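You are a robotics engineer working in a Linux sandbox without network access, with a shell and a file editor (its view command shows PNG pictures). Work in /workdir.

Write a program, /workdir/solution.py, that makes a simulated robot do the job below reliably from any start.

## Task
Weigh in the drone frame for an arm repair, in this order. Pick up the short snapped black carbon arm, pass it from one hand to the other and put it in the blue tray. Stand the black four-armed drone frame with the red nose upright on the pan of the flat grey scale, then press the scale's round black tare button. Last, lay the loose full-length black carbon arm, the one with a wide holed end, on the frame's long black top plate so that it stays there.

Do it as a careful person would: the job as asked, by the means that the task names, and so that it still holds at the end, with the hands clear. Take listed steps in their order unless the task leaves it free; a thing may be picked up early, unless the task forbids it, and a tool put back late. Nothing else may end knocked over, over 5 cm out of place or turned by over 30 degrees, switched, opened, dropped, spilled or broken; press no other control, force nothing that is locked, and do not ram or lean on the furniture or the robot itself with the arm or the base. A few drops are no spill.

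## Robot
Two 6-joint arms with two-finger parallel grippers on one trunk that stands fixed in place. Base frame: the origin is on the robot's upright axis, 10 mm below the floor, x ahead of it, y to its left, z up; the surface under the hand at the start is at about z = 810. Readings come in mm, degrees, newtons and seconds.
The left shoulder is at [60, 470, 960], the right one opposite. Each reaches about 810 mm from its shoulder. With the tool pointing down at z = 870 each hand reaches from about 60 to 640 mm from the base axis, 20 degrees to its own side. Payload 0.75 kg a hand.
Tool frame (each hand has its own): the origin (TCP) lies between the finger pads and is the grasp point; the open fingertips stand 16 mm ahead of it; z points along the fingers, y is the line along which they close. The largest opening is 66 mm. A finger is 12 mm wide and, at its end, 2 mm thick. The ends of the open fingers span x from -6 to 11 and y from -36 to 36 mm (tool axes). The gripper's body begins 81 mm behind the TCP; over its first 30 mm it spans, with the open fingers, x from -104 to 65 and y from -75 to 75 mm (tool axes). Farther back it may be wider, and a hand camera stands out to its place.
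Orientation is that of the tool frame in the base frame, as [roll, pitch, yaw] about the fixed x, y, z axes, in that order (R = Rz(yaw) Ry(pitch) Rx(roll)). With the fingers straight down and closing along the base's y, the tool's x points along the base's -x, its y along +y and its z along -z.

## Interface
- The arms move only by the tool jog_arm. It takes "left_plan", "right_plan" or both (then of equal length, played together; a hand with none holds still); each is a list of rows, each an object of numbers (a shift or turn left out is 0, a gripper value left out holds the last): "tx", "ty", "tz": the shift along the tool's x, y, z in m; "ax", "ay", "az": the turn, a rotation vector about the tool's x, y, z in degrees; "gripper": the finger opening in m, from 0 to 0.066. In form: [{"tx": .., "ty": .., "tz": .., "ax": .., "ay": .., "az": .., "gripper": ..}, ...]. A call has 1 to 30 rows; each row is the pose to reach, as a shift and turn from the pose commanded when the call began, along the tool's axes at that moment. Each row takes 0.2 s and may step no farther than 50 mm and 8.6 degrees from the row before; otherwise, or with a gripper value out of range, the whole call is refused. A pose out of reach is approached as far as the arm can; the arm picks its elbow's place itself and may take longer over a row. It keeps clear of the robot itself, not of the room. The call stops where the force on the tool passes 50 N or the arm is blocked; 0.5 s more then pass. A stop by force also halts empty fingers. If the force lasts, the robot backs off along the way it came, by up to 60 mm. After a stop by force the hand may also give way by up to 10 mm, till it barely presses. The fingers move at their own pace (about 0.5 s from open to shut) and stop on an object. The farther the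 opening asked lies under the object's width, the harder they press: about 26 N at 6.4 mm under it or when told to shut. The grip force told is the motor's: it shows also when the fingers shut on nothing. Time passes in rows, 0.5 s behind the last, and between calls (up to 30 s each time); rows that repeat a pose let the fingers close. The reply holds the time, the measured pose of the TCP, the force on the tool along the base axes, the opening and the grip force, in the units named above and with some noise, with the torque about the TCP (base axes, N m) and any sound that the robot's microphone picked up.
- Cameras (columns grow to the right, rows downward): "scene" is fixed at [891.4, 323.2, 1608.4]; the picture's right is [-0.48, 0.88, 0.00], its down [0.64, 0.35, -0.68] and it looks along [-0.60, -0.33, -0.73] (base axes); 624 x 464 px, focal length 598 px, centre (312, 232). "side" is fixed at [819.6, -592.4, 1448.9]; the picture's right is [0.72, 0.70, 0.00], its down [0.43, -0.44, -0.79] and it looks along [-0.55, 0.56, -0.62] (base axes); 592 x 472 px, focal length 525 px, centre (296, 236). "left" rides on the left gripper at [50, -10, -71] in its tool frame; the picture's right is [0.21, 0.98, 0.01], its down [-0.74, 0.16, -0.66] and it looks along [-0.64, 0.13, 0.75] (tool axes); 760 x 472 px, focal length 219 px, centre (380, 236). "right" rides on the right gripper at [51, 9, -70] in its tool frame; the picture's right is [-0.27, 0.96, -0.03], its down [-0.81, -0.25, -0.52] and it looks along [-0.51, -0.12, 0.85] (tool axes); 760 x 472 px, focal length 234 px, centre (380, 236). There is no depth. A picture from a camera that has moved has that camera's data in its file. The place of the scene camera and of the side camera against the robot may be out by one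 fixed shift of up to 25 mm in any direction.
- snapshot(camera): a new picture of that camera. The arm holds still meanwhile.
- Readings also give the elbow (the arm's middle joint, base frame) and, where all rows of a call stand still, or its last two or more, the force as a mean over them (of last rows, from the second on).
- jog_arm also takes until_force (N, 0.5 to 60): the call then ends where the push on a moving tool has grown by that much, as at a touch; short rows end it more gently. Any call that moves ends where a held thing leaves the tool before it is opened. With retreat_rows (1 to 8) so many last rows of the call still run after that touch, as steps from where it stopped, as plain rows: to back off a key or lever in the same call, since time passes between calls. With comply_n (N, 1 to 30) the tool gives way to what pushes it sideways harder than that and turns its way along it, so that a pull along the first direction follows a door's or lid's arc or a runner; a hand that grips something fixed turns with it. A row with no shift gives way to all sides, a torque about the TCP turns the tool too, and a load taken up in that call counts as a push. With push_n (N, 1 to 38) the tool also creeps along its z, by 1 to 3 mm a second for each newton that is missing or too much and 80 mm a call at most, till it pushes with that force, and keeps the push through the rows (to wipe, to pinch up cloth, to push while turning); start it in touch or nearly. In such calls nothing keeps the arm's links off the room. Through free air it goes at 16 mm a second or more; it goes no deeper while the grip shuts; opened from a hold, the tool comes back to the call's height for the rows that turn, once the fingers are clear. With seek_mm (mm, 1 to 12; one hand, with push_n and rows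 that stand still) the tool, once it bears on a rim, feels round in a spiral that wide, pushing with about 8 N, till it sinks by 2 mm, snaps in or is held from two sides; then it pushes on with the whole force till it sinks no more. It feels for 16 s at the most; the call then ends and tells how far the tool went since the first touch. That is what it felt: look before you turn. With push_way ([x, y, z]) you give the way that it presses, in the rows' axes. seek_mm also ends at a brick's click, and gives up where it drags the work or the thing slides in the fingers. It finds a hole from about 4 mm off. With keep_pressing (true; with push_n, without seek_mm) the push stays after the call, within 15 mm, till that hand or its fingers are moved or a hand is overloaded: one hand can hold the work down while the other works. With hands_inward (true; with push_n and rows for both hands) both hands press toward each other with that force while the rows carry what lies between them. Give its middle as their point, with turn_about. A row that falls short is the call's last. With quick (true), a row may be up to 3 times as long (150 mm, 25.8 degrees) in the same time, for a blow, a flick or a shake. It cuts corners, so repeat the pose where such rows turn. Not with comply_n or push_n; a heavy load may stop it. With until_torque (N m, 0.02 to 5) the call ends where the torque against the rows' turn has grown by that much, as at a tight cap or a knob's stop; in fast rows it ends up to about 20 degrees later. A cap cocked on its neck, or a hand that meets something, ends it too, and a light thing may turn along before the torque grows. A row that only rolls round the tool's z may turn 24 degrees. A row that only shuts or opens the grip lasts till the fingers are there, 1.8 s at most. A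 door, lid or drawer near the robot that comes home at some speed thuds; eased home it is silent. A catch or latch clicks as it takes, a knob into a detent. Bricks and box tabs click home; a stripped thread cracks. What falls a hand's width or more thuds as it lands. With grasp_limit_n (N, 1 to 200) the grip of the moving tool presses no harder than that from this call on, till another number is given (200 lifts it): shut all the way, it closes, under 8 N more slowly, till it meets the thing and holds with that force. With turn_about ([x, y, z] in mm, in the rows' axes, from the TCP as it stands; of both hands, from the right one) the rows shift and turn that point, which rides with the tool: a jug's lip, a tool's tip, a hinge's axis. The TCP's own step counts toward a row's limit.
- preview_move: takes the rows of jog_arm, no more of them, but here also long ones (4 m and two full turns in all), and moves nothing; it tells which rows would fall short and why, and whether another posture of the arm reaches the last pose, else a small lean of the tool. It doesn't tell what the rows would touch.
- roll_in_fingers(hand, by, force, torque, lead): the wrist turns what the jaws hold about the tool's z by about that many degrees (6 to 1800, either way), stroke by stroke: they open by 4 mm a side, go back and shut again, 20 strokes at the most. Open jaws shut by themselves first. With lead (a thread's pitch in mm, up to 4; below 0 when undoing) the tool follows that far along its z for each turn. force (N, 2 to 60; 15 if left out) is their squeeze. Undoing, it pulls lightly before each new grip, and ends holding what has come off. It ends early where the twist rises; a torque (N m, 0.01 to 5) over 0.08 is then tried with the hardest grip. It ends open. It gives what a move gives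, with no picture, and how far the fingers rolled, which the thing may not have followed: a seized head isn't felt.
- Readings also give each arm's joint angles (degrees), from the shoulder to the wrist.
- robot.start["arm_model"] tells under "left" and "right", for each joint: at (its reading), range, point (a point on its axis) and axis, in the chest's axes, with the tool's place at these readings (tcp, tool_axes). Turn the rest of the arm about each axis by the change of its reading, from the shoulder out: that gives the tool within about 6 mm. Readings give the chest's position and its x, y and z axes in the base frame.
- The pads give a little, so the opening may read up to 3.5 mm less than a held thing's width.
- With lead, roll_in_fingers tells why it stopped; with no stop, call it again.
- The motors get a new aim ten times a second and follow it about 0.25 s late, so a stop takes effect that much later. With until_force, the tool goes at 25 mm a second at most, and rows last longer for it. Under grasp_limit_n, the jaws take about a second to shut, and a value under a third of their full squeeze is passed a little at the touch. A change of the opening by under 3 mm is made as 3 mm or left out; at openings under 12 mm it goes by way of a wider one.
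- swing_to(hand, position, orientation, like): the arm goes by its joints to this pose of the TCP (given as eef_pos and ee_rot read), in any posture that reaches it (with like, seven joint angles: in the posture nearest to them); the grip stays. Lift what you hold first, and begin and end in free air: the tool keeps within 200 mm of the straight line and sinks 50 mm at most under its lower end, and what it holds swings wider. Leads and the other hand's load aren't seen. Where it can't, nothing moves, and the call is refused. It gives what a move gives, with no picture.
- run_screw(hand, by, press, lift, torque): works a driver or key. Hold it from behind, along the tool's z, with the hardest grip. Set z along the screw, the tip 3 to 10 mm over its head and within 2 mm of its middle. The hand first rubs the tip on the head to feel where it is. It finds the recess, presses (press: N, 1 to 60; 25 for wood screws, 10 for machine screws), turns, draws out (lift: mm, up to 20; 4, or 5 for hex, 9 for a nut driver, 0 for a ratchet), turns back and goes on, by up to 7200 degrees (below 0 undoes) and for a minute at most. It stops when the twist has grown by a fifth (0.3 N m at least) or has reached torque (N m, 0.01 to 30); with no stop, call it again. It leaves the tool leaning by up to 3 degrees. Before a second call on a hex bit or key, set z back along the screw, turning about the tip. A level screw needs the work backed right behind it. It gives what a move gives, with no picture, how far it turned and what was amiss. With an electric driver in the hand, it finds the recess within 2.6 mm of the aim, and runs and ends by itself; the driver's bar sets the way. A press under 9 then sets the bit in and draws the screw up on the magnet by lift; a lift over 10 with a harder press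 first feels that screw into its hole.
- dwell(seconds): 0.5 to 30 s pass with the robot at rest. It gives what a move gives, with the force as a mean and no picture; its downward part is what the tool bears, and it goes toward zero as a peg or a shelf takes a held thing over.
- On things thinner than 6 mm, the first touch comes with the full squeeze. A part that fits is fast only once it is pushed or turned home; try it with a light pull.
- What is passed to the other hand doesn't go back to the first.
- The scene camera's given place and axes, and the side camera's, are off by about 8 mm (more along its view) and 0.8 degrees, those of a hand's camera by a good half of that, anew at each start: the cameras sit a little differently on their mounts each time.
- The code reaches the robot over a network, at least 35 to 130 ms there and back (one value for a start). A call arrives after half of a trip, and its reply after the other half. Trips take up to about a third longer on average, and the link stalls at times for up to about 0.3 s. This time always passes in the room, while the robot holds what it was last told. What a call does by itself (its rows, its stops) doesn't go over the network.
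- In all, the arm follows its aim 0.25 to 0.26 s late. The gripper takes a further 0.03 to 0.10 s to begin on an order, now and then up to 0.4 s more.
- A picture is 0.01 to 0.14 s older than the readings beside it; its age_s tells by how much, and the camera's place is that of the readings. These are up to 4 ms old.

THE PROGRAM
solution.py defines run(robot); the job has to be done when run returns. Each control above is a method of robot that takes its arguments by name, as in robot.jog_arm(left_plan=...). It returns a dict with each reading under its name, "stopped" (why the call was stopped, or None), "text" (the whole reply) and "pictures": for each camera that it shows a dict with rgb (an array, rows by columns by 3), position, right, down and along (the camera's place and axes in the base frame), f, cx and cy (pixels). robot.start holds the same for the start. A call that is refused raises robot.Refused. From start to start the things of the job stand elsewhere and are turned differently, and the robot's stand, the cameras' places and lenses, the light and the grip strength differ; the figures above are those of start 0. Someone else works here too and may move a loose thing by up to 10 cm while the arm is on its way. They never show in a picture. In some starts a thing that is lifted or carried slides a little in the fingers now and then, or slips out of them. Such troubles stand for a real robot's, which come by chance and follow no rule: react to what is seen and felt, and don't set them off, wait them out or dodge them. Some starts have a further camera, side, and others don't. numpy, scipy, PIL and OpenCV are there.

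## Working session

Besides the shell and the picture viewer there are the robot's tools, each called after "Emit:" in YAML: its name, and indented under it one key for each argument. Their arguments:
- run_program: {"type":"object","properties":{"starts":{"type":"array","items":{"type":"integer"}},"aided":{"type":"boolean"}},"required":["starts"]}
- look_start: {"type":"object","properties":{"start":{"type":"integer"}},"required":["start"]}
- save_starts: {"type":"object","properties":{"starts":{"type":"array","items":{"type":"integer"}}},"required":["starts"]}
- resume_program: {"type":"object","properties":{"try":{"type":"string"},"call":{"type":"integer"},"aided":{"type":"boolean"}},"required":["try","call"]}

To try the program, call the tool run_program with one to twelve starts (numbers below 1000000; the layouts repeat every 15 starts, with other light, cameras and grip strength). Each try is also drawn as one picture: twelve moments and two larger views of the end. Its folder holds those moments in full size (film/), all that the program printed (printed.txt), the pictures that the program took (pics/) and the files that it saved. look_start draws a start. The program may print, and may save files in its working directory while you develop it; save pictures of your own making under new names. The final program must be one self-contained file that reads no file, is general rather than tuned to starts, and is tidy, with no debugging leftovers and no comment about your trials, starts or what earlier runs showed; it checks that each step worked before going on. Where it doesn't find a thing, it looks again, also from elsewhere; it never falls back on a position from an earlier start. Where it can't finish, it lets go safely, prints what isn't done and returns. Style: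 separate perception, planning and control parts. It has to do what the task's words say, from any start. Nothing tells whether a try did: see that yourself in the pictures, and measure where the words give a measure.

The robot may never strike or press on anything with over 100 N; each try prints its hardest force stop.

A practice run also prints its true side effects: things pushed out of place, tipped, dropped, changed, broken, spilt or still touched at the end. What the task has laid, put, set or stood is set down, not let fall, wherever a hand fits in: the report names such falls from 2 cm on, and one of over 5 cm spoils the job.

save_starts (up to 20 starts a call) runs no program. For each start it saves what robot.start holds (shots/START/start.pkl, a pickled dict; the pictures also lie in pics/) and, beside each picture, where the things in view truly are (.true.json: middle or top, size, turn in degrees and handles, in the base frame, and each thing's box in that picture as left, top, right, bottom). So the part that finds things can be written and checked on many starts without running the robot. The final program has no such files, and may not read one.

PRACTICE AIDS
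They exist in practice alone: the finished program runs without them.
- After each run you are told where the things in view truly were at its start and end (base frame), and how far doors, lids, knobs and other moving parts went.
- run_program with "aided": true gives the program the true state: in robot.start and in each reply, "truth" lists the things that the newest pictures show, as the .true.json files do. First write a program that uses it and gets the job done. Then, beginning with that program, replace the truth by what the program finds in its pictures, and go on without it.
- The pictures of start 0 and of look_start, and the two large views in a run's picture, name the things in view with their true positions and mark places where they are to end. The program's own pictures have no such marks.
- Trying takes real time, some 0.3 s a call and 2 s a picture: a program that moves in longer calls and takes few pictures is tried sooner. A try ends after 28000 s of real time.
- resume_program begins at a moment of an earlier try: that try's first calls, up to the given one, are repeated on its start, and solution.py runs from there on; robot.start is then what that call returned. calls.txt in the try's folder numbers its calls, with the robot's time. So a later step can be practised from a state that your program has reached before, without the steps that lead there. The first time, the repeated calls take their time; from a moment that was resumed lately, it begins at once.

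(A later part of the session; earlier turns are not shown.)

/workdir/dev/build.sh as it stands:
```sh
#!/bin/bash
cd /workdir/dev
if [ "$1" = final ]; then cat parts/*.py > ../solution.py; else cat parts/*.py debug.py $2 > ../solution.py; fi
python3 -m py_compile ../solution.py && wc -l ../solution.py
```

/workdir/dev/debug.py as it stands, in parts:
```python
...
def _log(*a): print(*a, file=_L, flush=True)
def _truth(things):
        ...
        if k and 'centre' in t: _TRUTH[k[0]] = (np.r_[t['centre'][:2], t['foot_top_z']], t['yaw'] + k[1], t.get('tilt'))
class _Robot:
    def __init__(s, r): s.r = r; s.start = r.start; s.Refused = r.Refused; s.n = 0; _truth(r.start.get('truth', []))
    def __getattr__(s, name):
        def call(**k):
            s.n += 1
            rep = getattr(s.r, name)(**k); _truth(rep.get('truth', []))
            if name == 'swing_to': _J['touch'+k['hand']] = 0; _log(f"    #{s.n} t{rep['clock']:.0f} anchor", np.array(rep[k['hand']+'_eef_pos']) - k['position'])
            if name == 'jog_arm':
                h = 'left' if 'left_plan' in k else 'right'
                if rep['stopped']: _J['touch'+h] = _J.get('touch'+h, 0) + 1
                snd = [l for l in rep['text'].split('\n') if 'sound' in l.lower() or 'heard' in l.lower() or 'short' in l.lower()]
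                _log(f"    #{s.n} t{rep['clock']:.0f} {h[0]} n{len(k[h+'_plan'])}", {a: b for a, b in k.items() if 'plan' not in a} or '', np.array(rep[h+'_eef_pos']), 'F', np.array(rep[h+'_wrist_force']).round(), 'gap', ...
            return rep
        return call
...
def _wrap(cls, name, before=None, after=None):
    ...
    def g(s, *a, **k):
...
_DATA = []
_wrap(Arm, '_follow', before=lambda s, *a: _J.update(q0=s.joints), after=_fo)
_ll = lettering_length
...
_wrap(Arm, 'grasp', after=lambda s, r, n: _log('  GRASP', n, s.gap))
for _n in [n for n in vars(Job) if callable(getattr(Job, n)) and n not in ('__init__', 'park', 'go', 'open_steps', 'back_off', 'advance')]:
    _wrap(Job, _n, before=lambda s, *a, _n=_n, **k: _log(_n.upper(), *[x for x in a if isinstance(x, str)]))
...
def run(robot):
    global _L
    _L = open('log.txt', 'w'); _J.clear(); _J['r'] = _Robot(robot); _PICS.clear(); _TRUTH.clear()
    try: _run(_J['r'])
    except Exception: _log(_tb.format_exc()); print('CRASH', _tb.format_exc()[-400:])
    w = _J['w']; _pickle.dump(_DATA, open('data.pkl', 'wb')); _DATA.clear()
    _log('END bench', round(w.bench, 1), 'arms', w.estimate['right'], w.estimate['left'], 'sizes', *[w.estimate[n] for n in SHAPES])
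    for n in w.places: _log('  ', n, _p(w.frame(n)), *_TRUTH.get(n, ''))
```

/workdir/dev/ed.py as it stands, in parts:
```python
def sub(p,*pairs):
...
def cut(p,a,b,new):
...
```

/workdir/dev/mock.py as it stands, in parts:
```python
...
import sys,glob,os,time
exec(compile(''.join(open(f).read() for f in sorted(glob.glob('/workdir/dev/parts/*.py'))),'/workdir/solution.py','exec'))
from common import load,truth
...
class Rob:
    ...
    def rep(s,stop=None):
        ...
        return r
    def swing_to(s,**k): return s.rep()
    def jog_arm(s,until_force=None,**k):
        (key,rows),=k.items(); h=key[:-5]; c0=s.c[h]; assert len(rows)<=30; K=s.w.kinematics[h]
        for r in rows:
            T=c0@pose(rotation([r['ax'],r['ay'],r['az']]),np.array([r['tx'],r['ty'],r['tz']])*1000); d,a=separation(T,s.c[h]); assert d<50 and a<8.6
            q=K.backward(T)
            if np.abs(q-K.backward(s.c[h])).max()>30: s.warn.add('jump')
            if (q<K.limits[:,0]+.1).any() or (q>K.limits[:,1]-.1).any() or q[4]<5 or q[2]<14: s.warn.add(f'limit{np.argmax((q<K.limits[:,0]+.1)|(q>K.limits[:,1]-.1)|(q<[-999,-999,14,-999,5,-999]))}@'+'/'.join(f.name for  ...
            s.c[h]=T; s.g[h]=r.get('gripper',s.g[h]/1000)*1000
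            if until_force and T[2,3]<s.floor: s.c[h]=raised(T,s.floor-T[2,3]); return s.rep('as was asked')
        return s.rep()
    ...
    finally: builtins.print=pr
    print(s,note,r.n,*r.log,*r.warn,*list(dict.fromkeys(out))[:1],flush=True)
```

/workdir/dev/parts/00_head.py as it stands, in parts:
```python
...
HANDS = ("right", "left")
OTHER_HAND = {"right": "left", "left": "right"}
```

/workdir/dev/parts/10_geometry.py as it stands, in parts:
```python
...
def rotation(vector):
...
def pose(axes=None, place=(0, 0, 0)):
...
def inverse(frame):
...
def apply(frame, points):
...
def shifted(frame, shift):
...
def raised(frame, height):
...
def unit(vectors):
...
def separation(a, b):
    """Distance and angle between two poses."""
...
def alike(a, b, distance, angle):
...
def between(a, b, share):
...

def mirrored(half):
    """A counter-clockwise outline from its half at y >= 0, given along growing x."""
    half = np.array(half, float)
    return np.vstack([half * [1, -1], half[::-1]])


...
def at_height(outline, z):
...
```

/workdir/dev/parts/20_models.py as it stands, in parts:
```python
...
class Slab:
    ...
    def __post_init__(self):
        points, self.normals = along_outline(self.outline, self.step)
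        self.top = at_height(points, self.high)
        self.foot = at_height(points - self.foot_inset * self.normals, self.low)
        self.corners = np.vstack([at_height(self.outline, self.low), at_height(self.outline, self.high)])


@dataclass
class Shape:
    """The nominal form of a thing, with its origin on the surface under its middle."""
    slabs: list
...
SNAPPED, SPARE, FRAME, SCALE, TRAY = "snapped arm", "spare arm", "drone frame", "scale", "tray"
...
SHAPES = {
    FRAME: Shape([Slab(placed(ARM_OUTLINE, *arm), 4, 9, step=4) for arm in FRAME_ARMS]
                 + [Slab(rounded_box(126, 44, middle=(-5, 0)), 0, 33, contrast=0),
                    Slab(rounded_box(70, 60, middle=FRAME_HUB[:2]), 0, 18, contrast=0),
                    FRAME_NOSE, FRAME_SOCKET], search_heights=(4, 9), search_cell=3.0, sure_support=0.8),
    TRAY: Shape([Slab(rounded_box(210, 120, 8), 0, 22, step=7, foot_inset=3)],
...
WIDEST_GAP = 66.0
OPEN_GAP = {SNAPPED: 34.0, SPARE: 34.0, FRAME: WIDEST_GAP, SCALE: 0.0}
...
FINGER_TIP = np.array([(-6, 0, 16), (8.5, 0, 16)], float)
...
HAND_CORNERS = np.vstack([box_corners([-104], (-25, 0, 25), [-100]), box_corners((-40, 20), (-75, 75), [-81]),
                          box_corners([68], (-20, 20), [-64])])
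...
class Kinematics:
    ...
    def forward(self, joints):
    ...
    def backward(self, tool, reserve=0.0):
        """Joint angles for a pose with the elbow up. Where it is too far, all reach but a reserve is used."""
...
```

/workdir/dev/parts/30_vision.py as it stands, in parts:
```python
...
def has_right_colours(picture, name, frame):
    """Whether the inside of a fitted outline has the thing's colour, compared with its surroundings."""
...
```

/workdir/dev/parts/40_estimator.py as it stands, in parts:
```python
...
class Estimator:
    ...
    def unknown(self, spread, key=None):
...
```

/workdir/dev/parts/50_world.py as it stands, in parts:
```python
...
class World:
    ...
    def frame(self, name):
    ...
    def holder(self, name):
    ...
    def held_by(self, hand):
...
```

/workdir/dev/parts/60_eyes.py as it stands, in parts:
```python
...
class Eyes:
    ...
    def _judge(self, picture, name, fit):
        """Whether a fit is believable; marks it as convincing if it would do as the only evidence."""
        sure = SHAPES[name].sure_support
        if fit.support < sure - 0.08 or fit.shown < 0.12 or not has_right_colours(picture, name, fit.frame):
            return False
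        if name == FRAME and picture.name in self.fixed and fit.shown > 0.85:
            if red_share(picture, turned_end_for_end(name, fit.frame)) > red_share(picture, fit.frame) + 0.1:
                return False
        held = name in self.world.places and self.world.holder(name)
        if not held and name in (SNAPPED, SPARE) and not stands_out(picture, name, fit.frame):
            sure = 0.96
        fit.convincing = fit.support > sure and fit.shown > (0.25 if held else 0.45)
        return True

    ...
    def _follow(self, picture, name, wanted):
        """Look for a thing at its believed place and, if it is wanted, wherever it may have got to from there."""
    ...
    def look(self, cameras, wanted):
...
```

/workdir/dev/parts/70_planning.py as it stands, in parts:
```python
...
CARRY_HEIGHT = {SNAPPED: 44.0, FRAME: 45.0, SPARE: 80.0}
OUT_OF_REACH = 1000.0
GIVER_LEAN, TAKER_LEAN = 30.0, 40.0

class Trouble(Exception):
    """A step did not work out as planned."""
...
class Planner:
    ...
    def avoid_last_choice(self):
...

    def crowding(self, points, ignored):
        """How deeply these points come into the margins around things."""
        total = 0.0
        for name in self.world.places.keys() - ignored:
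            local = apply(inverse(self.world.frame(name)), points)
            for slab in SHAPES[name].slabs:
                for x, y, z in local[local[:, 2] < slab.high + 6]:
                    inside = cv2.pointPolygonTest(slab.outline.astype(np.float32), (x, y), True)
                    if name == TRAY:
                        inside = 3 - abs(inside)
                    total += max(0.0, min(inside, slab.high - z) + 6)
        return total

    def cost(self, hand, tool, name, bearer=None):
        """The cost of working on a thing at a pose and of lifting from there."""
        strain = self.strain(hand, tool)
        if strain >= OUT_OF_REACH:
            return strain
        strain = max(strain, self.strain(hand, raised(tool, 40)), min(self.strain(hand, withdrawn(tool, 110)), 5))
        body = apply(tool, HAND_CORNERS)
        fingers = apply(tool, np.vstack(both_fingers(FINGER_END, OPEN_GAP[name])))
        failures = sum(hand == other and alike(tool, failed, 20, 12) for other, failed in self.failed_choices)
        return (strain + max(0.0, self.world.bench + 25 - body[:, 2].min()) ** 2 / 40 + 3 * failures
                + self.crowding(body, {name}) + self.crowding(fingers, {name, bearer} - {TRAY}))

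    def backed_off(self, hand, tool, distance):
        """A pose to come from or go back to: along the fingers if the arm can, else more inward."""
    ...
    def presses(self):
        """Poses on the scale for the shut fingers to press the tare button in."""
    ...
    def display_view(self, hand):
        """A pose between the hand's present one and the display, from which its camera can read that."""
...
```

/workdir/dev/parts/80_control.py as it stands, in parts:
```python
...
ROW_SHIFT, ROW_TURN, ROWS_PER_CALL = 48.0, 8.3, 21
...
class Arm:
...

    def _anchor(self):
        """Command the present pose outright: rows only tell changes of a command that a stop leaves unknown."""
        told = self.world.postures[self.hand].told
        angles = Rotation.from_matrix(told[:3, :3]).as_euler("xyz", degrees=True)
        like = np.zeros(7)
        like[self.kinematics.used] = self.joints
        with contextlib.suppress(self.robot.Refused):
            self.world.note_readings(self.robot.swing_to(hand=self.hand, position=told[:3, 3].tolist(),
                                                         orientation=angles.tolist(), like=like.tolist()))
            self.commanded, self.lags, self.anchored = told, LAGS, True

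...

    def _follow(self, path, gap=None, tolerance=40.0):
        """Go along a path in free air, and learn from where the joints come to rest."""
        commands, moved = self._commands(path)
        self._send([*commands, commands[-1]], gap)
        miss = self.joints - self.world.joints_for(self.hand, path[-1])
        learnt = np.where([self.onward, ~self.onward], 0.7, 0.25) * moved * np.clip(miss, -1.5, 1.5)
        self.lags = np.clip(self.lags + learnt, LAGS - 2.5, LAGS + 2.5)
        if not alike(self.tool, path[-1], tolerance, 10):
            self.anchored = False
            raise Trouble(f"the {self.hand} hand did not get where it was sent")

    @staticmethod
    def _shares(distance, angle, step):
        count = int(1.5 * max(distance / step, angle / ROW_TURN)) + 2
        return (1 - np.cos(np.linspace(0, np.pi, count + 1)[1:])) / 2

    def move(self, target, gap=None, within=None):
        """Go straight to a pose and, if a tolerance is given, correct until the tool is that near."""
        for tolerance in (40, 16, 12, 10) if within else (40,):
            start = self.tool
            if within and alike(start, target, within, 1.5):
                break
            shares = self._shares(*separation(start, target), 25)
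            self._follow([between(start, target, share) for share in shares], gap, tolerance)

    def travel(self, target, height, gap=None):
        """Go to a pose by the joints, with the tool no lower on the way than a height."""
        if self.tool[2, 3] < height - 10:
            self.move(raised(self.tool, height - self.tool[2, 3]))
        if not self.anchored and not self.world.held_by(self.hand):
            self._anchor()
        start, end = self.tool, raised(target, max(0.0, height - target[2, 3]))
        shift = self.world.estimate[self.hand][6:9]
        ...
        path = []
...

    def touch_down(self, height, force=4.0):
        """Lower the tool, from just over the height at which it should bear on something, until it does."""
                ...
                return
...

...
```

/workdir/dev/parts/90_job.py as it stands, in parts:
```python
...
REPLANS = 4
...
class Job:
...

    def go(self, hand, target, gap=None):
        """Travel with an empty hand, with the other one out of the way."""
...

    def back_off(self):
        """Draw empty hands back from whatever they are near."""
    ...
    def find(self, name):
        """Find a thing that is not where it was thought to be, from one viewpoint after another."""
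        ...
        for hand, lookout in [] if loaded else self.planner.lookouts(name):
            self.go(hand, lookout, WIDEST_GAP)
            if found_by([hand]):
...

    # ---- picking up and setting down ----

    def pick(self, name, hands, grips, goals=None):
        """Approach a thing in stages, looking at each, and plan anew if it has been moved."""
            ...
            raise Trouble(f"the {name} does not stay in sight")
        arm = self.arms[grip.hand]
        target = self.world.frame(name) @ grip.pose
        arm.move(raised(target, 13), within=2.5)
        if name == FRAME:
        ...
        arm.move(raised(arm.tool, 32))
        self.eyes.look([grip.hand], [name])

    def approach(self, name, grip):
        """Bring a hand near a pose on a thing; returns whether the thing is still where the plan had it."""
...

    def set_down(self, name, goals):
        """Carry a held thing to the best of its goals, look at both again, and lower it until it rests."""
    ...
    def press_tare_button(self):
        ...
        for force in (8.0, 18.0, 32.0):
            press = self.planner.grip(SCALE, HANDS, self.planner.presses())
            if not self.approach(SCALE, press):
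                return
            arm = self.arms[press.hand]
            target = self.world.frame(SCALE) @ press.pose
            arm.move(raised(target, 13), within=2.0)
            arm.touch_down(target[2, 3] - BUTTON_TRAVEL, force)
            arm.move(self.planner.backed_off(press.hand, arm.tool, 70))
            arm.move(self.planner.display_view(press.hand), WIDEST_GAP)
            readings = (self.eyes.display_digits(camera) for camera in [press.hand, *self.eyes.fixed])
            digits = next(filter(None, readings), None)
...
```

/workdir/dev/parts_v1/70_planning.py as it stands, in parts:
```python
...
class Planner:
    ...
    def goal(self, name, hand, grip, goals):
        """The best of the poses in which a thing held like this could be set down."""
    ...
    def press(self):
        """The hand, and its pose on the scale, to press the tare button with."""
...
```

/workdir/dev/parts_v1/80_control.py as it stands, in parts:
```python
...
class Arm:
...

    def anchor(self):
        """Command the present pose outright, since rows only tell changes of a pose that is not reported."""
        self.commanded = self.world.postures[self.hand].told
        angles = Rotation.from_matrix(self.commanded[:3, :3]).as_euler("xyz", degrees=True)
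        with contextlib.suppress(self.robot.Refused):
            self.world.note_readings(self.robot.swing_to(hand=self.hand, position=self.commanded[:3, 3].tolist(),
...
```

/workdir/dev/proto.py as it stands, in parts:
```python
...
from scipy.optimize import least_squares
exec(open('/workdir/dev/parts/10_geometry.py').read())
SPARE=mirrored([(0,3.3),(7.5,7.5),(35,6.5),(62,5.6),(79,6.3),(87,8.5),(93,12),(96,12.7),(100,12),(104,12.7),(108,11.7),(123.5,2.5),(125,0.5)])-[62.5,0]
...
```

```bash
cd /workdir/dev; cp -r parts parts_v2; python3 - <<'E'
from ed import *
sub('parts/10_geometry.py','''def mirrored(half):''','''def eased_shares(steps):
    """Shares of a way that start and end gently, none longer than one of so many even steps."""
    return (1 - np.cos(np.linspace(0, np.pi, int(1.5 * steps) + 3)[1:])) / 2


def mirrored(half):''')
sub('parts/20_models.py','''        self.corners = np.vstack([at_height(self.outline, self.low), at_height(self.outline, self.high)])
''','''        self.corners = np.vstack([at_height(self.outline, self.low), at_height(self.outline, self.high)])

    def inside(self, point):
        """How far a point lies within the outline, seen from above."""
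        return cv2.pointPolygonTest(self.outline.astype(np.float32), tuple(point[:2]), True)
''')
cut('parts/70_planning.py','    def crowding(self','    def cost(self','''    def _intrusions(self, points, ignored, headroom):
        """For points that pass over a part of a thing by less than the headroom: how far within it and under it."""
        for name in self.world.places.keys() - ignored:
            local = apply(inverse(self.world.frame(name)), points)
            for slab in SHAPES[name].slabs:
                for point in local[local[:, 2] < slab.high + headroom]:
                    yield 3 - abs(slab.inside(point)) if name == TRAY else slab.inside(point), slab.high - point[2]

    def crowding(self, points, ignored):
        """How deeply these points come into the margins around things."""
        return sum(max(0.0, min(depths) + 6) for depths in self._intrusions(points, ignored, 6))

    def route(self, hand, end):
        """A path by the joints, on which the hand's lean changes evenly and it rises over what lies between."""
        kinematics, start, load = self.world.kinematics[hand], self.world.tool(hand), self.world.held_by(hand)
        shift = self.world.estimate[hand][6:9]
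        first, last = (kinematics.backward(shifted(tool, -shift)) for tool in (start, end))
        corners = [HAND_CORNERS, apply(inverse(self.world.grip(load)), SHAPES[load].corners) if load else FINGER_TIP]
        path, lifts = [], []
        for share in eased_shares(max(separation(start, end)[0] / 45, np.abs(last - first).max() / 8.3)):
            tool, blend = kinematics.forward(first + share * (last - first)), start + share * (end - start)
            levelling = rotation(np.degrees(np.cross(tool[:3, :3] @ unit(blend[2, :3]), [0, 0, 1])))
            path.append(pose(levelling @ tool[:3, :3], [*tool[:2, 3] + shift[:2], blend[2, 3]]))
            intrusions = self._intrusions(apply(path[-1], np.vstack(corners)), {load}, HEADROOM)
            lifts.append(max((under + HEADROOM for within, under in intrusions if within > -30), default=0.0))
        return [raised(tool, lift) for tool, lift in zip(path, ndimage.maximum_filter1d(lifts, 3))]

''')
sub('parts/70_planning.py','OUT_OF_REACH = 1000.0\n','HEADROOM = 15.0\nOUT_OF_REACH = 1000.0\n')
cut('parts/80_control.py','    def travel(self','    def touch_down','')
cut('parts/80_control.py','    @staticmethod\n    def _shares','    def move(self','')
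sub('parts/80_control.py','''            shares = self._shares(*separation(start, target), 25)
            self._follow(''','''            shares = eased_shares(max(np.divide(separation(start, target), (25, ROW_TURN))))
            self.follow(''','def _follow(self, path','def follow(self, path',
'''    def _anchor(self):
        """Command the present pose outright: rows only tell changes of a command that a stop leaves unknown."""
''','''    def anchor(self):
        """Command the present pose outright: rows only tell changes of a command that a stop leaves unknown."""
        if self.anchored or self.world.held_by(self.hand):
            return
''')
cut('parts/90_job.py','    def go(self','    def back_off','''    def travel(self, hand, target, height, gap=None):
        """Go to a pose with the tool no lower on the way than a height."""
        arm = self.arms[hand]
        if arm.tool[2, 3] < height - 10:
            arm.move(raised(arm.tool, height - arm.tool[2, 3]))
        arm.anchor()
        arm.follow(self.planner.route(hand, raised(target, max(0.0, height - target[2, 3]))), gap)
        if target[2, 3] < height:
            arm.move(target)

    def go(self, hand, target, gap=WIDEST_GAP):
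        """Travel with an empty hand, with the other one out of the way."""
        self.park(OTHER_HAND[hand])
        self.travel(hand, target, self.world.bench + TRAVEL_HEIGHT, gap)

    def park(self, hand):
        rest = self.planner.rest(hand)
        if not self.world.held_by(hand) and separation(self.arms[hand].tool, rest)[0] > 70:
            self.travel(hand, rest, self.world.bench + TRAVEL_HEIGHT)

    def carry(self, name, goal):
        """Bring a held thing over a pose, just clear of what lies between."""
        height = max(self.world.bench + CARRY_HEIGHT[name], goal[2, 3])
        target = raised(goal, height - goal[2, 3]) @ self.world.grip(name)
        self.travel(self.world.holder(name), target, target[2, 3])

''')
sub('parts/70_planning.py','HEADROOM = 15.0\n','TRAVEL_HEIGHT, HEADROOM = 110.0, 15.0\n')
sub('parts/90_job.py','self.go(hand, lookout, WIDEST_GAP)','self.go(hand, lookout)',
'''        arm.move(raised(target, 13), within=2.5)''','''        arm.move(raised(target, 13), OPEN_GAP[name], within=2.5)''',
'''            arm.move(raised(target, 13), within=2.0)''','''            arm.move(raised(target, 13), OPEN_GAP[SCALE], within=2.0)''')
cut('parts/90_job.py','    def pick(self','        arm = self.arms[grip.hand]','''    def approach(self, name, hands, grips, goals=None):
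        """Bring a hand near the best pose on a thing in stages, looking at each; plan anew if it has been moved."""
        for _ in range(REPLANS):
            planned, grip = self.world.frame(name), self.planner.grip(name, hands, grips, goals and goals())
            for distance, move in ((110, partial(self.go, grip.hand)), (45, self.arms[grip.hand].move)):
                move(self.planner.backed_off(grip.hand, self.world.frame(name) @ grip.pose, distance))
                if not self.make_out(name, grip.hand) or not alike(planned, self.world.frame(name), 15, 10):
                    break
            else:
                return self.arms[grip.hand], self.world.frame(name) @ grip.pose
        raise Trouble(f"the {name} does not stay in sight")

    def pick(self, name, hands, grips, goals=None):
        arm, target = self.approach(name, hands, grips, goals)
''')
sub('parts/90_job.py','''        arm = self.arms[grip.hand]
        target = self.world.frame(name) @ grip.pose
''','','self.eyes.look([grip.hand], [name])\n\n    def approach(self, name, grip)','self.eyes.look([arm.hand], [name])\n\n    def approach(self, name, grip)')
cut('parts/90_job.py','    def approach(self, name, grip)','    def set_down','')
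sub('parts/90_job.py','''    # ---- picking up and setting down ----
''','''    def make_out(self, name, hand):
        """Whether a thing is seen under a hand. If it is not, it is looked for."""
        if name in self.eyes.look([hand], [name]):
            return True
        if name in (FRAME, SCALE) and name in self.eyes.look(self.eyes.fixed, [name]):
            return True
        self.eyes.false_leads[name].append(self.world.frame(name))
        self.planner.avoid_last_choice()
        self.find(name)
        return False

    # ---- picking up and setting down ----
''','''            press = self.planner.grip(SCALE, HANDS, self.planner.presses())
            if not self.approach(SCALE, press):
                return
            arm = self.arms[press.hand]
            target = self.world.frame(SCALE) @ press.pose
''','''            arm, target = self.approach(SCALE, HANDS, self.planner.presses())
''','backed_off(press.hand','backed_off(arm.hand','display_view(press.hand)','display_view(arm.hand)','[press.hand, *self','[arm.hand, *self')
sub('parts/60_eyes.py','''        if fit.support < sure - 0.08 or fit.shown < 0.12 or not has_right_colours(picture, name, fit.frame):
            return False
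''','''        if fit.support < sure - 0.08 or fit.shown < 0.12:
            return False
        if not has_right_colours(picture, name, fit.frame):
            return fit.support > sure + 0.05
''')
sub('debug.py',"_wrap(Arm, '_follow'","_wrap(Arm, 'follow'","'back_off', 'advance')","'back_off', 'advance', 'travel', 'make_out')",
"            rep = getattr(s.r, name)(**k); _truth(rep.get('truth', []))\n",
"""            try: rep = getattr(s.r, name)(**k)
            except s.r.Refused as e: _REP.append((name, str(e))); _log('REFUSED', name, str(e)[:200]); raise
            _truth(rep.get('truth', [])); _REP.append((name, _bare(rep)))
""","class _Robot:","""_REP = []
def _bare(rep): return {**rep, 'pictures': {c: {k: v for k, v in p.items() if k != 'rgb'} for c, p in rep.get('pictures', {}).items()}}
class _Robot:""","_DATA.clear()\n","_DATA.clear(); _pickle.dump((_bare(robot.start), _REP), open('replies.pkl', 'wb')); _REP.clear()\n")
sub('mock.py',"            s.c[h]=T; s.g[h]=r.get(","""            s.hit(h,T)
            s.c[h]=T; s.g[h]=r.get(""","    def swing_to(s","""    def hit(s,h,T):
        st=[f.name for f in __import__('traceback').extract_stack()]
        if 'travel' not in st or 'move' in st: return
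        w=s.w; load=w.held_by(h); P=apply(T,np.vstack([HAND_CORNERS,FINGER_TIP]+([apply(inverse(w.grip(load)),SHAPES[load].corners)] if load else [])))
        s.low=min(getattr(s,'low',999),P[:,2].min()-w.bench)
        for n in w.places:
            if n!=load:
                L=apply(inverse(w.frame(n)),P)
                for sl in SHAPES[n].slabs:
                    for p in L[L[:,2]<sl.high+10]:
                        if cv2.pointPolygonTest(sl.outline.astype(np.float32),tuple(p[:2]),True)>-8: s.warn.add(f'HIT {load}-{n}')
    def swing_to(s""","r.n,*r.log","r.n,round(r.low),*r.log","glob.glob('/workdir/dev/parts/*.py')","glob.glob('/workdir/dev/'+os.environ.get('PARTS','parts')+'/*.py')")
E
(PARTS=parts_v2 python3 mock.py 0 15 > o1.txt 2>&1 &  python3 mock.py 0 15 > o2.txt 2>&1; wait); cat o1.txt o2.txt
```

```text
0  77 -6 r:sn l:sn r:dr r:sp HIT snapped arm-scale HIT snapped arm-tray The job is done.
1  74 39 r:sn l:sn r:dr r:sp The job is done.
2  80 20 r:sn l:sn l:dr r:sp HIT snapped arm-scale HIT snapped arm-tray HIT spare arm-drone frame The job is done.
3  80 -4 r:sn l:sn l:dr r:sp HIT snapped arm-scale HIT snapped arm-spare arm HIT snapped arm-tray The job is done.
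4  78 -1 r:sn l:sn r:dr r:sp HIT snapped arm-scale HIT snapped arm-tray The job is done.
5  79 -9 r:sn l:sn l:dr l:sp HIT snapped arm-scale HIT snapped arm-tray The job is done.
6  82 -5 r:sn l:sn r:dr r:sp HIT snapped arm-scale HIT snapped arm-spare arm HIT snapped arm-tray The job is done.
7  75 30 r:sn l:sn r:dr r:sp The job is done.
8  80 -10 r:sn l:sn r:dr r:sp HIT snapped arm-scale HIT snapped arm-tray The job is done.
9  78 0 r:sn l:sn l:dr r:sp HIT snapped arm-scale HIT snapped arm-tray The job is done.
10  78 39 r:sn l:sn l:dr r:sp The job is done.
11  82 -8 r:sn l:sn r:dr r:sp HIT snapped arm-scale HIT snapped arm-tray The job is done.
12  78 -2 r:sn l:sn l:dr r:sp HIT snapped arm-scale HIT snapped arm-tray The job is done.
13  75 35 r:sn l:sn l:dr l:sp The job is done.
14  79 10 r:sn l:sn l:dr r:sp HIT spare arm-drone frame HIT snapped arm-spare arm The job is done.
0  77 35 r:sn l:sn r:dr r:sp The job is done.
1  74 39 r:sn l:sn r:dr r:sp The job is done.
2  80 39 r:sn l:sn l:dr r:sp The job is done.
3  80 37 r:sn l:sn l:dr r:sp The job is done.
4  78 39 r:sn l:sn r:dr r:sp The job is done.
5  79 35 r:sn l:sn l:dr l:sp The job is done.
6  81 36 r:sn l:sn r:dr r:sp The job is done.
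7  75 39 r:sn l:sn r:dr r:sp The job is done.
8  80 34 r:sn l:sn r:dr r:sp The job is done.
9  78 39 r:sn l:sn l:dr r:sp The job is done.
10  77 39 r:sn l:sn l:dr r:sp The job is done.
11  83 36 r:sn l:sn r:dr r:sp The job is done.
12  79 38 r:sn l:sn l:dr r:sp The job is done.
13  75 39 r:sn l:sn l:dr l:sp The job is done.
14  79 39 r:sn l:sn l:dr r:sp The job is done.
```

```bash
cd /workdir/dev; ./build.sh
```

```text
1806 ../solution.py
```

Emit:
run_program:
  starts: [2,4,6,7,8,9]
  aided: true

```text
start 2: the program ran to its end; ended at 197 s after 118 calls; force stops 0; side effects: none; picture: runs/010_start2/film.png
truly, at the start (base frame, mm): snapped carbon arm middle [486.0, -221.0, 805.0], turned -71.0 degrees; parts tray top [298.0, 339.0, 805.0], turned -62.0 degrees; drone frame middle [645.0, 50.0, 820.0], turned -81.0 degrees; bench scale pan top [416.0, 54.0, 820.0], turned -82.0 degrees; bench scale tare button middle [321.0, -15.0, 821.0], slid to -0.0 (shut 0.0, open 2.0); spare carbon arm middle [445.0, -93.0, 805.0], turned 156.0 degrees; carbon top plate middle [633.0, 48.0, 834.0], turned -81.0 degrees; bench scale middle [398.0, 51.0, 811.0], turned -82.0 degrees; parts tray middle [298.0, 339.0, 813.0], turned -62.0 degrees; drone battery socket middle [578.0, 35.0, 831.0], turned -81.0 degrees; rear left drone arm middle [601.0, 100.0, 809.0], turned 137.0 degrees; crosswise carbon strip end middle [515.0, 368.0, 803.0], turned to 0.0 degrees (shut -100.0, open 100.0); throttle stick middle [716.0, -736.0, 861.0], turned to -25.0 degrees (shut -25.0, open 25.0); radio controller middle [727.0, -781.0, 834.0], turned -92.0 degrees; left stick gimbal middle [727.0, -736.0, 842.0], turned to 0.0 degrees (shut -22.0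, open 22.0); controller power button middle [723.0, -781.0, 845.0], slid to -0.0 (shut 0.0, open 2.0)
truly, at the end (base frame, mm): snapped carbon arm middle [298.0, 338.0, 809.0], turned -60.0 degrees; parts tray top [298.0, 339.0, 805.0], turned -62.0 degrees; drone frame middle [417.0, 57.0, 838.0], turned -82.0 degrees; bench scale pan top [416.0, 54.0, 820.0], turned -82.0 degrees; bench scale tare button middle [321.0, -15.0, 821.0], slid to -0.0 (shut 0.0, open 2.0); spare carbon arm middle [403.0, 56.0, 855.0], turned -82.0 degrees; carbon top plate middle [404.0, 55.0, 852.0], turned -82.0 degrees; parts tray middle [298.0, 339.0, 813.0], turned -62.0 degrees; crosswise carbon strip end middle [515.0, 368.0, 803.0], turned to 0.0 degrees (shut -100.0, open 100.0); crosswise carbon strip middle [539.0, 439.0, 803.0], turned -108.0 degrees; rear left drone arm middle [374.0, 109.0, 827.0], turned 136.0 degrees; front left drone arm middle [462.0, 120.0, 827.0], turned 60.0 degrees; drone battery socket middle [349.0, 44.0, 849.0], turned -82.0 degrees; plate screw middle [358.0, 35.0, 851.0], turned -82.0 degrees; woven carbon strip end middle [616.0, 364.0, 803.0], turned to -0.0 degrees (shut -100.0, open 100.0); woven carbon strip middle [616.0, 439.0, 803.0], turned -90.0 degrees
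truly, parts that move: bench scale tare button slides from 0 (shut) to 2 (open) mm: -0 at the start, -0 to 1.4 on the way, -0 at the end; crosswise carbon strip end turns from -100 (shut) to 100 (open) degrees: 0 at the start, 0 to 0 on the way, 0 at the end; throttle stick turns from -25 (shut) to 25 (open) degrees: -25 at the start, -25 to -25 on the way, -25 at the end; left stick gimbal turns from -22 (shut) to 22 (open) degrees: 0 at the start, 0 to 0 on the way, 0 at the end; controller power button slides from 0 (shut) to 2 (open) mm: -0 at the start, -0 to -0 on the way, -0 at the end; woven carbon strip end turns from -100 (shut) to 100 (open) degrees: -0 at the start, -0 to -0 on the way, -0 at the end; lengthwise carbon strip end turns from -100 (shut) to 100 (open) degrees: -0 at the start, -0 to -0 on the way, -0 at the end; flight camera turns from 5 (shut) to 50 (open) degrees: 35 at the start, 35 to 35 on the way, 35 at the end
The job is done.

start 4: the program ran to its end; ended at 189 s after 121 calls; force stops 0; side effects: none; picture: runs/010_start4/film.png
truly, at the start (base frame, mm): snapped carbon arm middle [384.0, -343.0, 798.0], turned -164.0 degrees; parts tray top [470.0, 282.0, 798.0], turned -132.0 degrees; drone frame middle [662.0, -87.0, 813.0], turned -92.0 degrees; bench scale pan top [437.0, -49.0, 814.0], turned -106.0 degrees; bench scale tare button middle [322.0, -74.0, 815.0], slid to -0.0 (shut 0.0, open 2.0); spare carbon arm middle [351.0, -198.0, 798.0], turned -142.0 degrees; carbon top plate middle [650.0, -86.0, 827.0], turned -92.0 degrees; bench scale middle [420.0, -44.0, 805.0], turned -106.0 degrees; parts tray middle [470.0, 282.0, 807.0], turned -132.0 degrees; battery checker middle [506.0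, -348.0, 809.0], turned -43.0 degrees; drone battery socket middle [594.0, -88.0, 825.0], turned -92.0 degrees; crosswise carbon strip end middle [614.0, 239.0, 796.0], turned to 0.0 degrees (shut -100.0, open 100.0); rear left drone arm middle [629.0, -28.0, 802.0], turned 126.0 degrees; rear right drone arm middle [624.0, -142.0, 802.0], turned -130.0 degrees; crosswise carbon strip middle [653.0, 303.0, 796.0], turned -121.0 degrees; middle plate with press nuts middle [671.0, -87.0, 807.0], turned -92.0 degrees
truly, at the end (base frame, mm): snapped carbon arm middle [467.0, 281.0, 802.0], turned -133.0 degrees; parts tray top [470.0, 282.0, 798.0], turned -132.0 degrees; drone frame middle [436.0, -50.0, 831.0], turned -105.0 degrees; bench scale pan top [437.0, -49.0, 814.0], turned -106.0 degrees; bench scale tare button middle [322.0, -74.0, 815.0], slid to -0.0 (shut 0.0, open 2.0); spare carbon arm middle [423.0, -46.0, 849.0], turned -105.0 degrees; carbon top plate middle [424.0, -47.0, 845.0], turned -105.0 degrees; parts tray middle [470.0, 282.0, 807.0], turned -132.0 degrees; battery checker middle [506.0, -348.0, 809.0], turned -43.0 degrees; rear right drone arm middle [386.0, -96.0, 820.0], turned -143.0 degrees; front right drone arm middle [472.0, -119.0, 820.0], turned -67.0 degrees; drone battery socket middle [369.0, -37.0, 843.0], turned -105.0 degrees; main plug of the large battery middle [605.0, -499.0, 800.0], turned 62.0 degrees; carbon nose plate middle [488.0, -65.0, 852.0], turned -105.0 degrees; crosswise carbon strip end middle [614.0, 239.0, 796.0], turned to 0.0 degrees (shut -100.0, open 100.0); middle plate with press nuts middle [444.0, -53.0, 825.0], turned -105.0 degrees
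truly, parts that move: bench scale tare button slides from 0 (shut) to 2 (open) mm: -0 at the start, -0 to 2 on the way, -0 at the end; crosswise carbon strip end turns from -100 (shut) to 100 (open) degrees: 0 at the start, 0 to 0 on the way, 0 at the end; woven carbon strip end turns from -100 (shut) to 100 (open) degrees: -0 at the start, -0 to -0 on the way, -0 at the end; lengthwise carbon strip end turns from -100 (shut) to 100 (open) degrees: -0 at the start, -0 to -0 on the way, -0 at the end; flight camera turns from 5 (shut) to 50 (open) degrees: 35 at the start, 35 to 35 on the way, 35 at the end
The job is done.

start 6: the program ran to its end; ended at 202 s after 117 calls; force stops 0; side effects: none; picture: runs/010_start6/film.png
truly, at the start (base frame, mm): snapped carbon arm middle [444.0, -294.0, 811.0], turned 156.0 degrees; parts tray top [458.0, 184.0, 812.0], turned -160.0 degrees; drone frame middle [658.0, -100.0, 826.0], turned -83.0 degrees; bench scale pan top [430.0, -86.0, 827.0], turned -90.0 degrees; bench scale tare button middle [326.0, -140.0, 828.0], slid to -0.0 (shut 0.0, open 2.0); spare carbon arm middle [365.0, -237.0, 811.0], turned 164.0 degrees; carbon top plate middle [645.0, -101.0, 840.0], turned -83.0 degrees; bench scale middle [412.0, -86.0, 818.0], turned -90.0 degrees; parts tray middle [458.0, 184.0, 820.0], turned -160.0 degrees; battery checker middle [639.0, -391.0, 822.0], turned -53.0 degrees; drone battery socket middle [590.0, -112.0, 837.0], turned -83.0 degrees; rear right drone arm middle [629.0, -160.0, 815.0], turned -121.0 degrees; rear left drone arm middle [615.0, -47.0, 815.0], turned 135.0 degrees; crosswise carbon strip end middle [574.0, 220.0, 809.0], turned to -0.1 degrees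 (shut -100.0, open 100.0); main plug of the small battery middle [735.0, -382.0, 813.0], turned 78.0 degrees; middle plate with press nuts middle [666.0, -99.0, 820.0], turned -83.0 degrees
truly, at the end (base frame, mm): snapped carbon arm middle [463.0, 184.0, 816.0], turned 19.0 degrees; parts tray top [459.0, 184.0, 812.0], turned -160.0 degrees; drone frame middle [428.0, -89.0, 844.0], turned -90.0 degrees; bench scale pan top [430.0, -86.0, 827.0], turned -90.0 degrees; bench scale tare button middle [326.0, -140.0, 828.0], slid to -0.0 (shut 0.0, open 2.0); spare carbon arm middle [416.0, -87.0, 862.0], turned -90.0 degrees; carbon top plate middle [415.0, -89.0, 858.0], turned -90.0 degrees; rear right drone arm middle [392.0, -146.0, 833.0], turned -128.0 degrees; parts tray middle [459.0, 184.0, 820.0], turned -160.0 degrees; drone battery socket middle [359.0, -94.0, 855.0], turned -90.0 degrees; front right drone arm middle [481.0, -146.0, 833.0], turned -52.0 degrees; middle plate with press nuts middle [437.0, -89.0, 838.0], turned -90.0 degrees; plate screw middle [492.0, -103.0, 868.0], turned -90.0 degrees; crosswise carbon strip middle [585.0, 294.0, 809.0], turned -99.0 degrees; bench scale middle [412.0, -86.0, 818.0], turned -90.0 degrees; carbon nose plate middle [482.0, -90.0, 865.0], turned -90.0 degrees
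truly, parts that move: bench scale tare button slides from 0 (shut) to 2 (open) mm: -0 at the start, -0 to 2 on the way, -0 at the end; crosswise carbon strip end turns from -100 (shut) to 100 (open) degrees: -0.1 at the start, -0.1 to -0.1 on the way, -0.1 at the end; woven carbon strip end turns from -100 (shut) to 100 (open) degrees: -0 at the start, -0 to -0 on the way, -0 at the end; lengthwise carbon strip end turns from -100 (shut) to 100 (open) degrees: -0 at the start, -0 to -0 on the way, -0 at the end; flight camera turns from 5 (shut) to 50 (open) degrees: 35 at the start, 35 to 35 on the way, 35 at the end
The job is done.

start 7: the program ran to its end; ended at 170 s after 111 calls; force stops 0; side effects: none; picture: runs/010_start7/film.png
truly, at the start (base frame, mm): snapped carbon arm middle [334.0, -367.0, 811.0], turned -177.0 degrees; parts tray top [394.0, 184.0, 811.0], turned -49.0 degrees; drone frame middle [636.0, -91.0, 826.0], turned -85.0 degrees; bench scale pan top [404.0, -64.0, 827.0], turned -93.0 degrees; bench scale tare button middle [297.0, -113.0, 828.0], slid to -0.0 (shut 0.0, open 2.0); spare carbon arm middle [456.0, -351.0, 811.0], turned -67.0 degrees; carbon top plate middle [624.0, -92.0, 840.0], turned -85.0 degrees; bench scale middle [386.0, -63.0, 818.0], turned -93.0 degrees; parts tray middle [394.0, 184.0, 820.0], turned -49.0 degrees; drone battery socket middle [568.0, -101.0, 837.0], turned -85.0 degrees; rear left drone arm middle [595.0, -37.0, 815.0], turned 133.0 degrees; crosswise carbon strip end middle [520.0, 232.0, 809.0], turned to 0.0 degrees (shut -100.0, open 100.0); rear right drone arm middle [605.0, -151.0, 815.0], turned -123.0 degrees; middle plate with press nuts middle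 [645.0, -90.0, 820.0], turned -85.0 degrees; front left drone arm middle [684.0, -29.0, 815.0], turned 57.0 degrees; carbon nose plate middle [690.0, -86.0, 847.0], turned -85.0 degrees
truly, at the end (base frame, mm): snapped carbon arm middle [397.0, 183.0, 815.0], turned 101.0 degrees; parts tray top [395.0, 182.0, 811.0], turned -49.0 degrees; drone frame middle [399.0, -64.0, 844.0], turned -93.0 degrees; bench scale pan top [404.0, -64.0, 827.0], turned -93.0 degrees; bench scale tare button middle [297.0, -113.0, 828.0], slid to -0.0 (shut 0.0, open 2.0); spare carbon arm middle [391.0, -57.0, 862.0], turned -93.0 degrees; carbon top plate middle [387.0, -63.0, 858.0], turned -93.0 degrees; parts tray middle [395.0, 182.0, 820.0], turned -49.0 degrees; rear right drone arm middle [360.0, -119.0, 833.0], turned -131.0 degrees; crosswise carbon strip end middle [520.0, 232.0, 809.0], turned to 0.0 degrees (shut -100.0, open 100.0); crosswise carbon strip middle [559.0, 296.0, 809.0], turned -122.0 degrees; front right drone arm middle [449.0, -124.0, 833.0], turned -55.0 degrees; drone battery socket middle [330.0, -65.0, 855.0], turned -93.0 degrees; battery checker middle [586.0, -410.0, 822.0], turned -56.0 degrees; middle plate with press nuts middle [408.0, -65.0, 838.0], turned -93.0 degrees; carbon nose plate middle [454.0, -67.0, 865.0], turned -93.0 degrees
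truly, parts that move: bench scale tare button slides from 0 (shut) to 2 (open) mm: -0 at the start, -0 to 1.4 on the way, -0 at the end; crosswise carbon strip end turns from -100 (shut) to 100 (open) degrees: 0 at the start, 0 to 0 on the way, 0 at the end; woven carbon strip end turns from -100 (shut) to 100 (open) degrees: -0 at the start, -0 to -0 on the way, -0 at the end; flight camera turns from 5 (shut) to 50 (open) degrees: 35 at the start, 35 to 35 on the way, 35 at the end
The job is done.

start 8: the program ran to its end; ended at 193 s after 121 calls; force stops 0; side effects: none; picture: runs/010_start8/film.png
truly, at the start (base frame, mm): snapped carbon arm middle [299.0, -217.0, 802.0], turned -74.0 degrees; parts tray top [435.0, 219.0, 802.0], turned -6.0 degrees; drone frame middle [603.0, -22.0, 817.0], turned -88.0 degrees; bench scale pan top [383.0, 10.0, 817.0], turned -83.0 degrees; bench scale tare button middle [286.0, -57.0, 818.0], slid to -0.0 (shut 0.0, open 2.0); spare carbon arm middle [374.0, -340.0, 802.0], turned -76.0 degrees; carbon top plate middle [591.0, -22.0, 831.0], turned -88.0 degrees; bench scale middle [365.0, 8.0, 808.0], turned -83.0 degrees; parts tray middle [435.0, 219.0, 810.0], turned -6.0 degrees; drone battery socket middle [535.0, -28.0, 828.0], turned -88.0 degrees; rear left drone arm middle [565.0, 34.0, 806.0], turned 130.0 degrees; crosswise carbon strip end middle [489.0, 317.0, 800.0], turned to 0.0 degrees (shut -100.0, open 100.0); battery checker middle [462.0, -259.0, 812.0], turned -97.0 degrees; middle plate with press nuts middle [612.0, -21.0, 810.0], turned -88.0 degrees; rear right drone arm middle [569.0, -80.0, 806.0], turned -126.0 degrees; crosswise carbon strip middle [545.0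, 367.0, 800.0], turned -138.0 degrees
truly, at the end (base frame, mm): snapped carbon arm middle [435.0, 216.0, 806.0], turned 172.0 degrees; parts tray top [436.0, 219.0, 802.0], turned -6.0 degrees; drone frame middle [380.0, 10.0, 835.0], turned -83.0 degrees; bench scale pan top [383.0, 10.0, 817.0], turned -83.0 degrees; bench scale tare button middle [286.0, -57.0, 818.0], slid to -0.0 (shut 0.0, open 2.0); spare carbon arm middle [370.0, 11.0, 852.0], turned -84.0 degrees; carbon top plate middle [368.0, 9.0, 849.0], turned -83.0 degrees; battery checker middle [462.0, -259.0, 812.0], turned -97.0 degrees; crosswise carbon strip end middle [489.0, 317.0, 800.0], turned to 0.0 degrees (shut -100.0, open 100.0); parts tray middle [436.0, 219.0, 810.0], turned -6.0 degrees; crosswise carbon strip middle [545.0, 367.0, 800.0], turned -138.0 degrees; main plug of the large battery middle [580.0, -437.0, 803.0], turned 67.0 degrees; rear left drone arm middle [337.0, 62.0, 824.0], turned 135.0 degrees; rear right drone arm middle [352.0, -51.0, 824.0], turned -121.0 degrees; large battery black lead middle [589.0, -477.0, 813.0]; front left drone arm middle [426.0, 73.0, 824.0], turned 59.0 degrees
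truly, parts that move: bench scale tare button slides from 0 (shut) to 2 (open) mm: -0 at the start, -0 to 1.9 on the way, -0 at the end; crosswise carbon strip end turns from -100 (shut) to 100 (open) degrees: 0 at the start, 0 to 0 on the way, 0 at the end; woven carbon strip end turns from -100 (shut) to 100 (open) degrees: -0 at the start, -0 to -0 on the way, -0 at the end; lengthwise carbon strip end turns from -100 (shut) to 100 (open) degrees: -0 at the start, -0 to -0 on the way, -0 at the end; flight camera turns from 5 (shut) to 50 (open) degrees: 35 at the start, 35 to 35 on the way, 35 at the end
The job is done.

start 9: the program ran to its end; ended at 199 s after 125 calls; force stops 0; side effects: none; picture: runs/010_start9/film.png
truly, at the start (base frame, mm): snapped carbon arm middle [402.0, -283.0, 805.0], turned 30.0 degrees; parts tray top [332.0, 363.0, 806.0], turned -142.0 degrees; drone frame middle [590.0, 24.0, 820.0], turned -85.0 degrees; bench scale pan top [366.0, 42.0, 821.0], turned -97.0 degrees; bench scale tare button middle [256.0, 1.0, 822.0], slid to -0.0 (shut 0.0, open 2.0); spare carbon arm middle [274.0, -223.0, 805.0], turned -79.0 degrees; carbon top plate middle [578.0, 23.0, 834.0], turned -85.0 degrees; battery checker middle [545.0, -304.0, 816.0], turned -50.0 degrees; bench scale middle [348.0, 44.0, 812.0], turned -97.0 degrees; drone battery socket middle [522.0, 14.0, 832.0], turned -85.0 degrees; rear right drone arm middle [559.0, -36.0, 809.0], turned -123.0 degrees; parts tray middle [332.0, 363.0, 814.0], turned -142.0 degrees; main plug of the small battery middle [659.0, -260.0, 807.0], turned 77.0 degrees; main plug of the large battery middle [586.0, -392.0, 807.0], turned 69.0 degrees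; middle plate with press nuts middle [599.0, 25.0, 814.0], turned -85.0 degrees; rear left drone arm middle [550.0, 78.0, 809.0], turned 133.0 degrees
truly, at the end (base frame, mm): snapped carbon arm middle [329.0, 359.0, 810.0], turned -142.0 degrees; parts tray top [332.0, 363.0, 806.0], turned -142.0 degrees; drone frame middle [366.0, 43.0, 838.0], turned -98.0 degrees; bench scale pan top [366.0, 42.0, 821.0], turned -97.0 degrees; bench scale tare button middle [256.0, 1.0, 822.0], slid to -0.0 (shut 0.0, open 2.0); spare carbon arm middle [353.0, 48.0, 856.0], turned -98.0 degrees; carbon top plate middle [354.0, 45.0, 852.0], turned -98.0 degrees; parts tray middle [332.0, 363.0, 814.0], turned -142.0 degrees; crosswise carbon strip end middle [459.0, 384.0, 803.0], turned to -0.0 degrees (shut -100.0, open 100.0); woven carbon strip end middle [522.0, 399.0, 803.0], turned to -0.0 degrees (shut -100.0, open 100.0); crosswise carbon strip middle [516.0, 433.0, 803.0], turned -140.0 degrees; battery checker middle [545.0, -304.0, 816.0], turned -50.0 degrees; rear left drone arm middle [338.0, 105.0, 827.0], turned 120.0 degrees; main plug of the large battery middle [586.0, -392.0, 807.0], turned 69.0 degrees; front left drone arm middle [426.0, 92.0, 827.0], turned 44.0 degrees; woven carbon strip middle [585.0, 439.0, 803.0], turned -148.0 degrees
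truly, parts that move: bench scale tare button slides from 0 (shut) to 2 (open) mm: -0 at the start, -0 to 2 on the way, -0 at the end; crosswise carbon strip end turns from -100 (shut) to 100 (open) degrees: -0 at the start, -0 to -0 on the way, -0 at the end; woven carbon strip end turns from -100 (shut) to 100 (open) degrees: -0 at the start, -0 to -0 on the way, -0 at the end; lengthwise carbon strip end turns from -100 (shut) to 100 (open) degrees: -0 at the start, -0 to -0 on the way, -0 at the end; flight camera turns from 5 (shut) to 50 (open) degrees: 35 at the start, 35 to 35 on the way, 35 at the end
Trouble: the left arm was hindered: a pose was out of reach.
The job is done.
```

```bash
cd /workdir/dev; cat > an <<'E'
#!/bin/bash
# anomalies of runs
for d in /workdir/runs/$1_start*; do echo "== $(basename $d): $(grep -E 'TOUCH miss' $d/log.txt | awk '{printf "%s ", $3}') L $(grep LETTERING $d/log.txt | awk '{printf "%s ", $2}') clicks $(grep -c click $d/log.txt) carries $(grep -c CARRY $d/log.txt) plans $(grep -c '  plan' $d/log.txt)"; grep -E 'NOT SEEN|TROUBLE|REFUSED|thud|Traceback|[a-z]! |^FIND' $d/log.txt | sed 's/  */ /g' | cut -c1-${2:-130}; grep -E 'PIC' $d/log.txt | grep -v '#0 ' | grep -oE '^ *#[0-9]+ PIC [a-z]+|[a-z]+\* [^ ]+' | tr '\n' ' ' | sed -E 's/ +/ /g' | grep -oE '#[0-9]+ PIC [a-z]+( [a-z]+\* [^ ]+)+' | sed 's/ PIC//' | tr '\n' ';'; echo; done
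E
chmod +x an; ./an 010; grep -B8 -A6 TROUBLE ../runs/010_start9/log.txt | sed 's/  */ /g' | cut -c1-260
```

```text
== 010_start2: 1.0 3.0 -0.4 2.1 2.2 -0.7  L 28.5  clicks 1 carries 5 plans 4
 drone frame NOT SEEN (651.0,31.9,40.3 y-3 t1,-1) [0. 0. 0. 0. 0. 0.] true [647. 48. 843. 880.] 9.0 1
 spare arm NOT SEEN (406.8,54.7,90.2 y-83 t-1,0) [-0.2 -0.3 0.6 1.5 2.4 1. ] true [403. 62. 891. 902.] -82.0 3

== 010_start4: 1.9 0.3 -0.8 0.4 1.7 5.7  L 28.0  clicks 1 carries 4 plans 4
 drone frame NOT SEEN (656.7,-83.4,0.0 y-3 t0,0) true [662. -87. 796. 831.] -2.0 0
 #67 PIC scene: dr! 0.96/1.0/2083 tr 0.98/1.0/1 sc 0.68/0.6/1 sp 0.98/1.0/0 sn 0.98/1.0/1
#20 left sn* 0.93/0.7/42,1;#22 right sn* 0.89/0.6/48,2;#105 scene dr* 0.94/0.9/3;#106 side dr* 0.95/0.9/1;
== 010_start6: -1.4 0.4 -0.3 -0.4 0.6 -1.1  L 28.5  clicks 1 carries 4 plans 4
#37 scene tr* 0.83/0.8/47,5;
== 010_start7: 0.7 -0.4 1.5 1.3 1.5 -1.3  L 28.5  clicks 1 carries 4 plans 4
 spare arm NOT SEEN (385.3,-60.3,84.9 y-92 t-0,1) [ 0.1 0.1 0.7 1.4 1.1 -0.4] true [385. -57. 894. 902.] -92.0 1

== 010_start8: -1.1 -0.9 -1.0 0.2 2.0 -0.4  L 29.0  clicks 1 carries 4 plans 4
 #55 PIC right: dr! 0.75/0.8/117
 drone frame NOT SEEN (605.1,-26.1,0.0 y2 t0,-0) true [603. -22. 799. 834.] 2.0 0

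== 010_start9: -2.0 -1.4 -0.8 -0.4 0.9 -2.7  L 28.5  clicks 1 carries 5 plans 4
TROUBLE the left arm was hindered: a pose was out of reach
 #72 PIC side: dr! 0.94/0.9/1416 dr! 0.94/0.9/1416 tr 0.93/1.0/4 sc 0.87/0.6/3 sp 0.98/1.0/0 sn 0.98/1.0/1
 #110 PIC side: dr 0.93/0.8/2 tr 0.90/0.6/2 sc 0.90/0.7/1 sp! 0.98/0.3/53 sn 0.99/0.8/1
 spare arm NOT SEEN (367.0,39.7,94.5 y-98 t-1,0) [ 0. -0.1 1.9 0.8 1.9 -0.3] true [362. 46. 898. 907.] -98.0 2

 #37 PIC left: tr 0.94/0.5/2 sc 0.88/0.1/7 sn 0.92/0.6/14
 snapped arm seen (334.0,351.6,38.6 y37 t-1,1) [-2. 0.2 -1.3 -0.2 0.4 -0.2] true [330. 363. 841. 848.] 37.0 2
 tray seen (338.0,353.1,-0.1 y38 t-0,-0) true [332. 363. 803. 826.] -142.0 0
 #38 t75 l n5 [310.2 333.1 837.3] F [-0. -3. 6.] gap 28.6 13.6 
 miss [-1.7 -0. -1.7] 1.3deg q [ 56. 8. 141. -60. 49. -44.] 
 #39 t77 l n3 [310.3 333.1 832.7] F [ 1. -2. 7.] gap 28.6 13.6 
 miss [ 0.1 0.2 -0.2] 0.2deg q [ 56. 9. 141. -60. 49. -43.] 
 #40 t78 l n5 {'until_force': 4.0} [310.2 333. 828.1] F [ 2. -4. 7.] gap 28.6 13.6 left hand out of reach, approached as far as the arm can: row 3 (row 3: the arm would meet the robot's body; short by 3.0 mm and 0.0 degrees)
TROUBLE the left arm was hindered: a pose was out of reach
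PUT_SNAPPED_ARM_IN_TRAY
SET_DOWN snapped arm
CARRY snapped arm
 #41 t79 l n5 [310.6 335.9 862.5] F [-1. 1. -5.] gap 28.6 13.6 
 miss [0. 1.8 0.5] 0.6deg q [ 56. 3. 141. -57. 52. -50.] 
 #42 t84 l n21 [305.7 398.4 859.3] F [-12. 5. 1.] gap 28.6 13.6 
```

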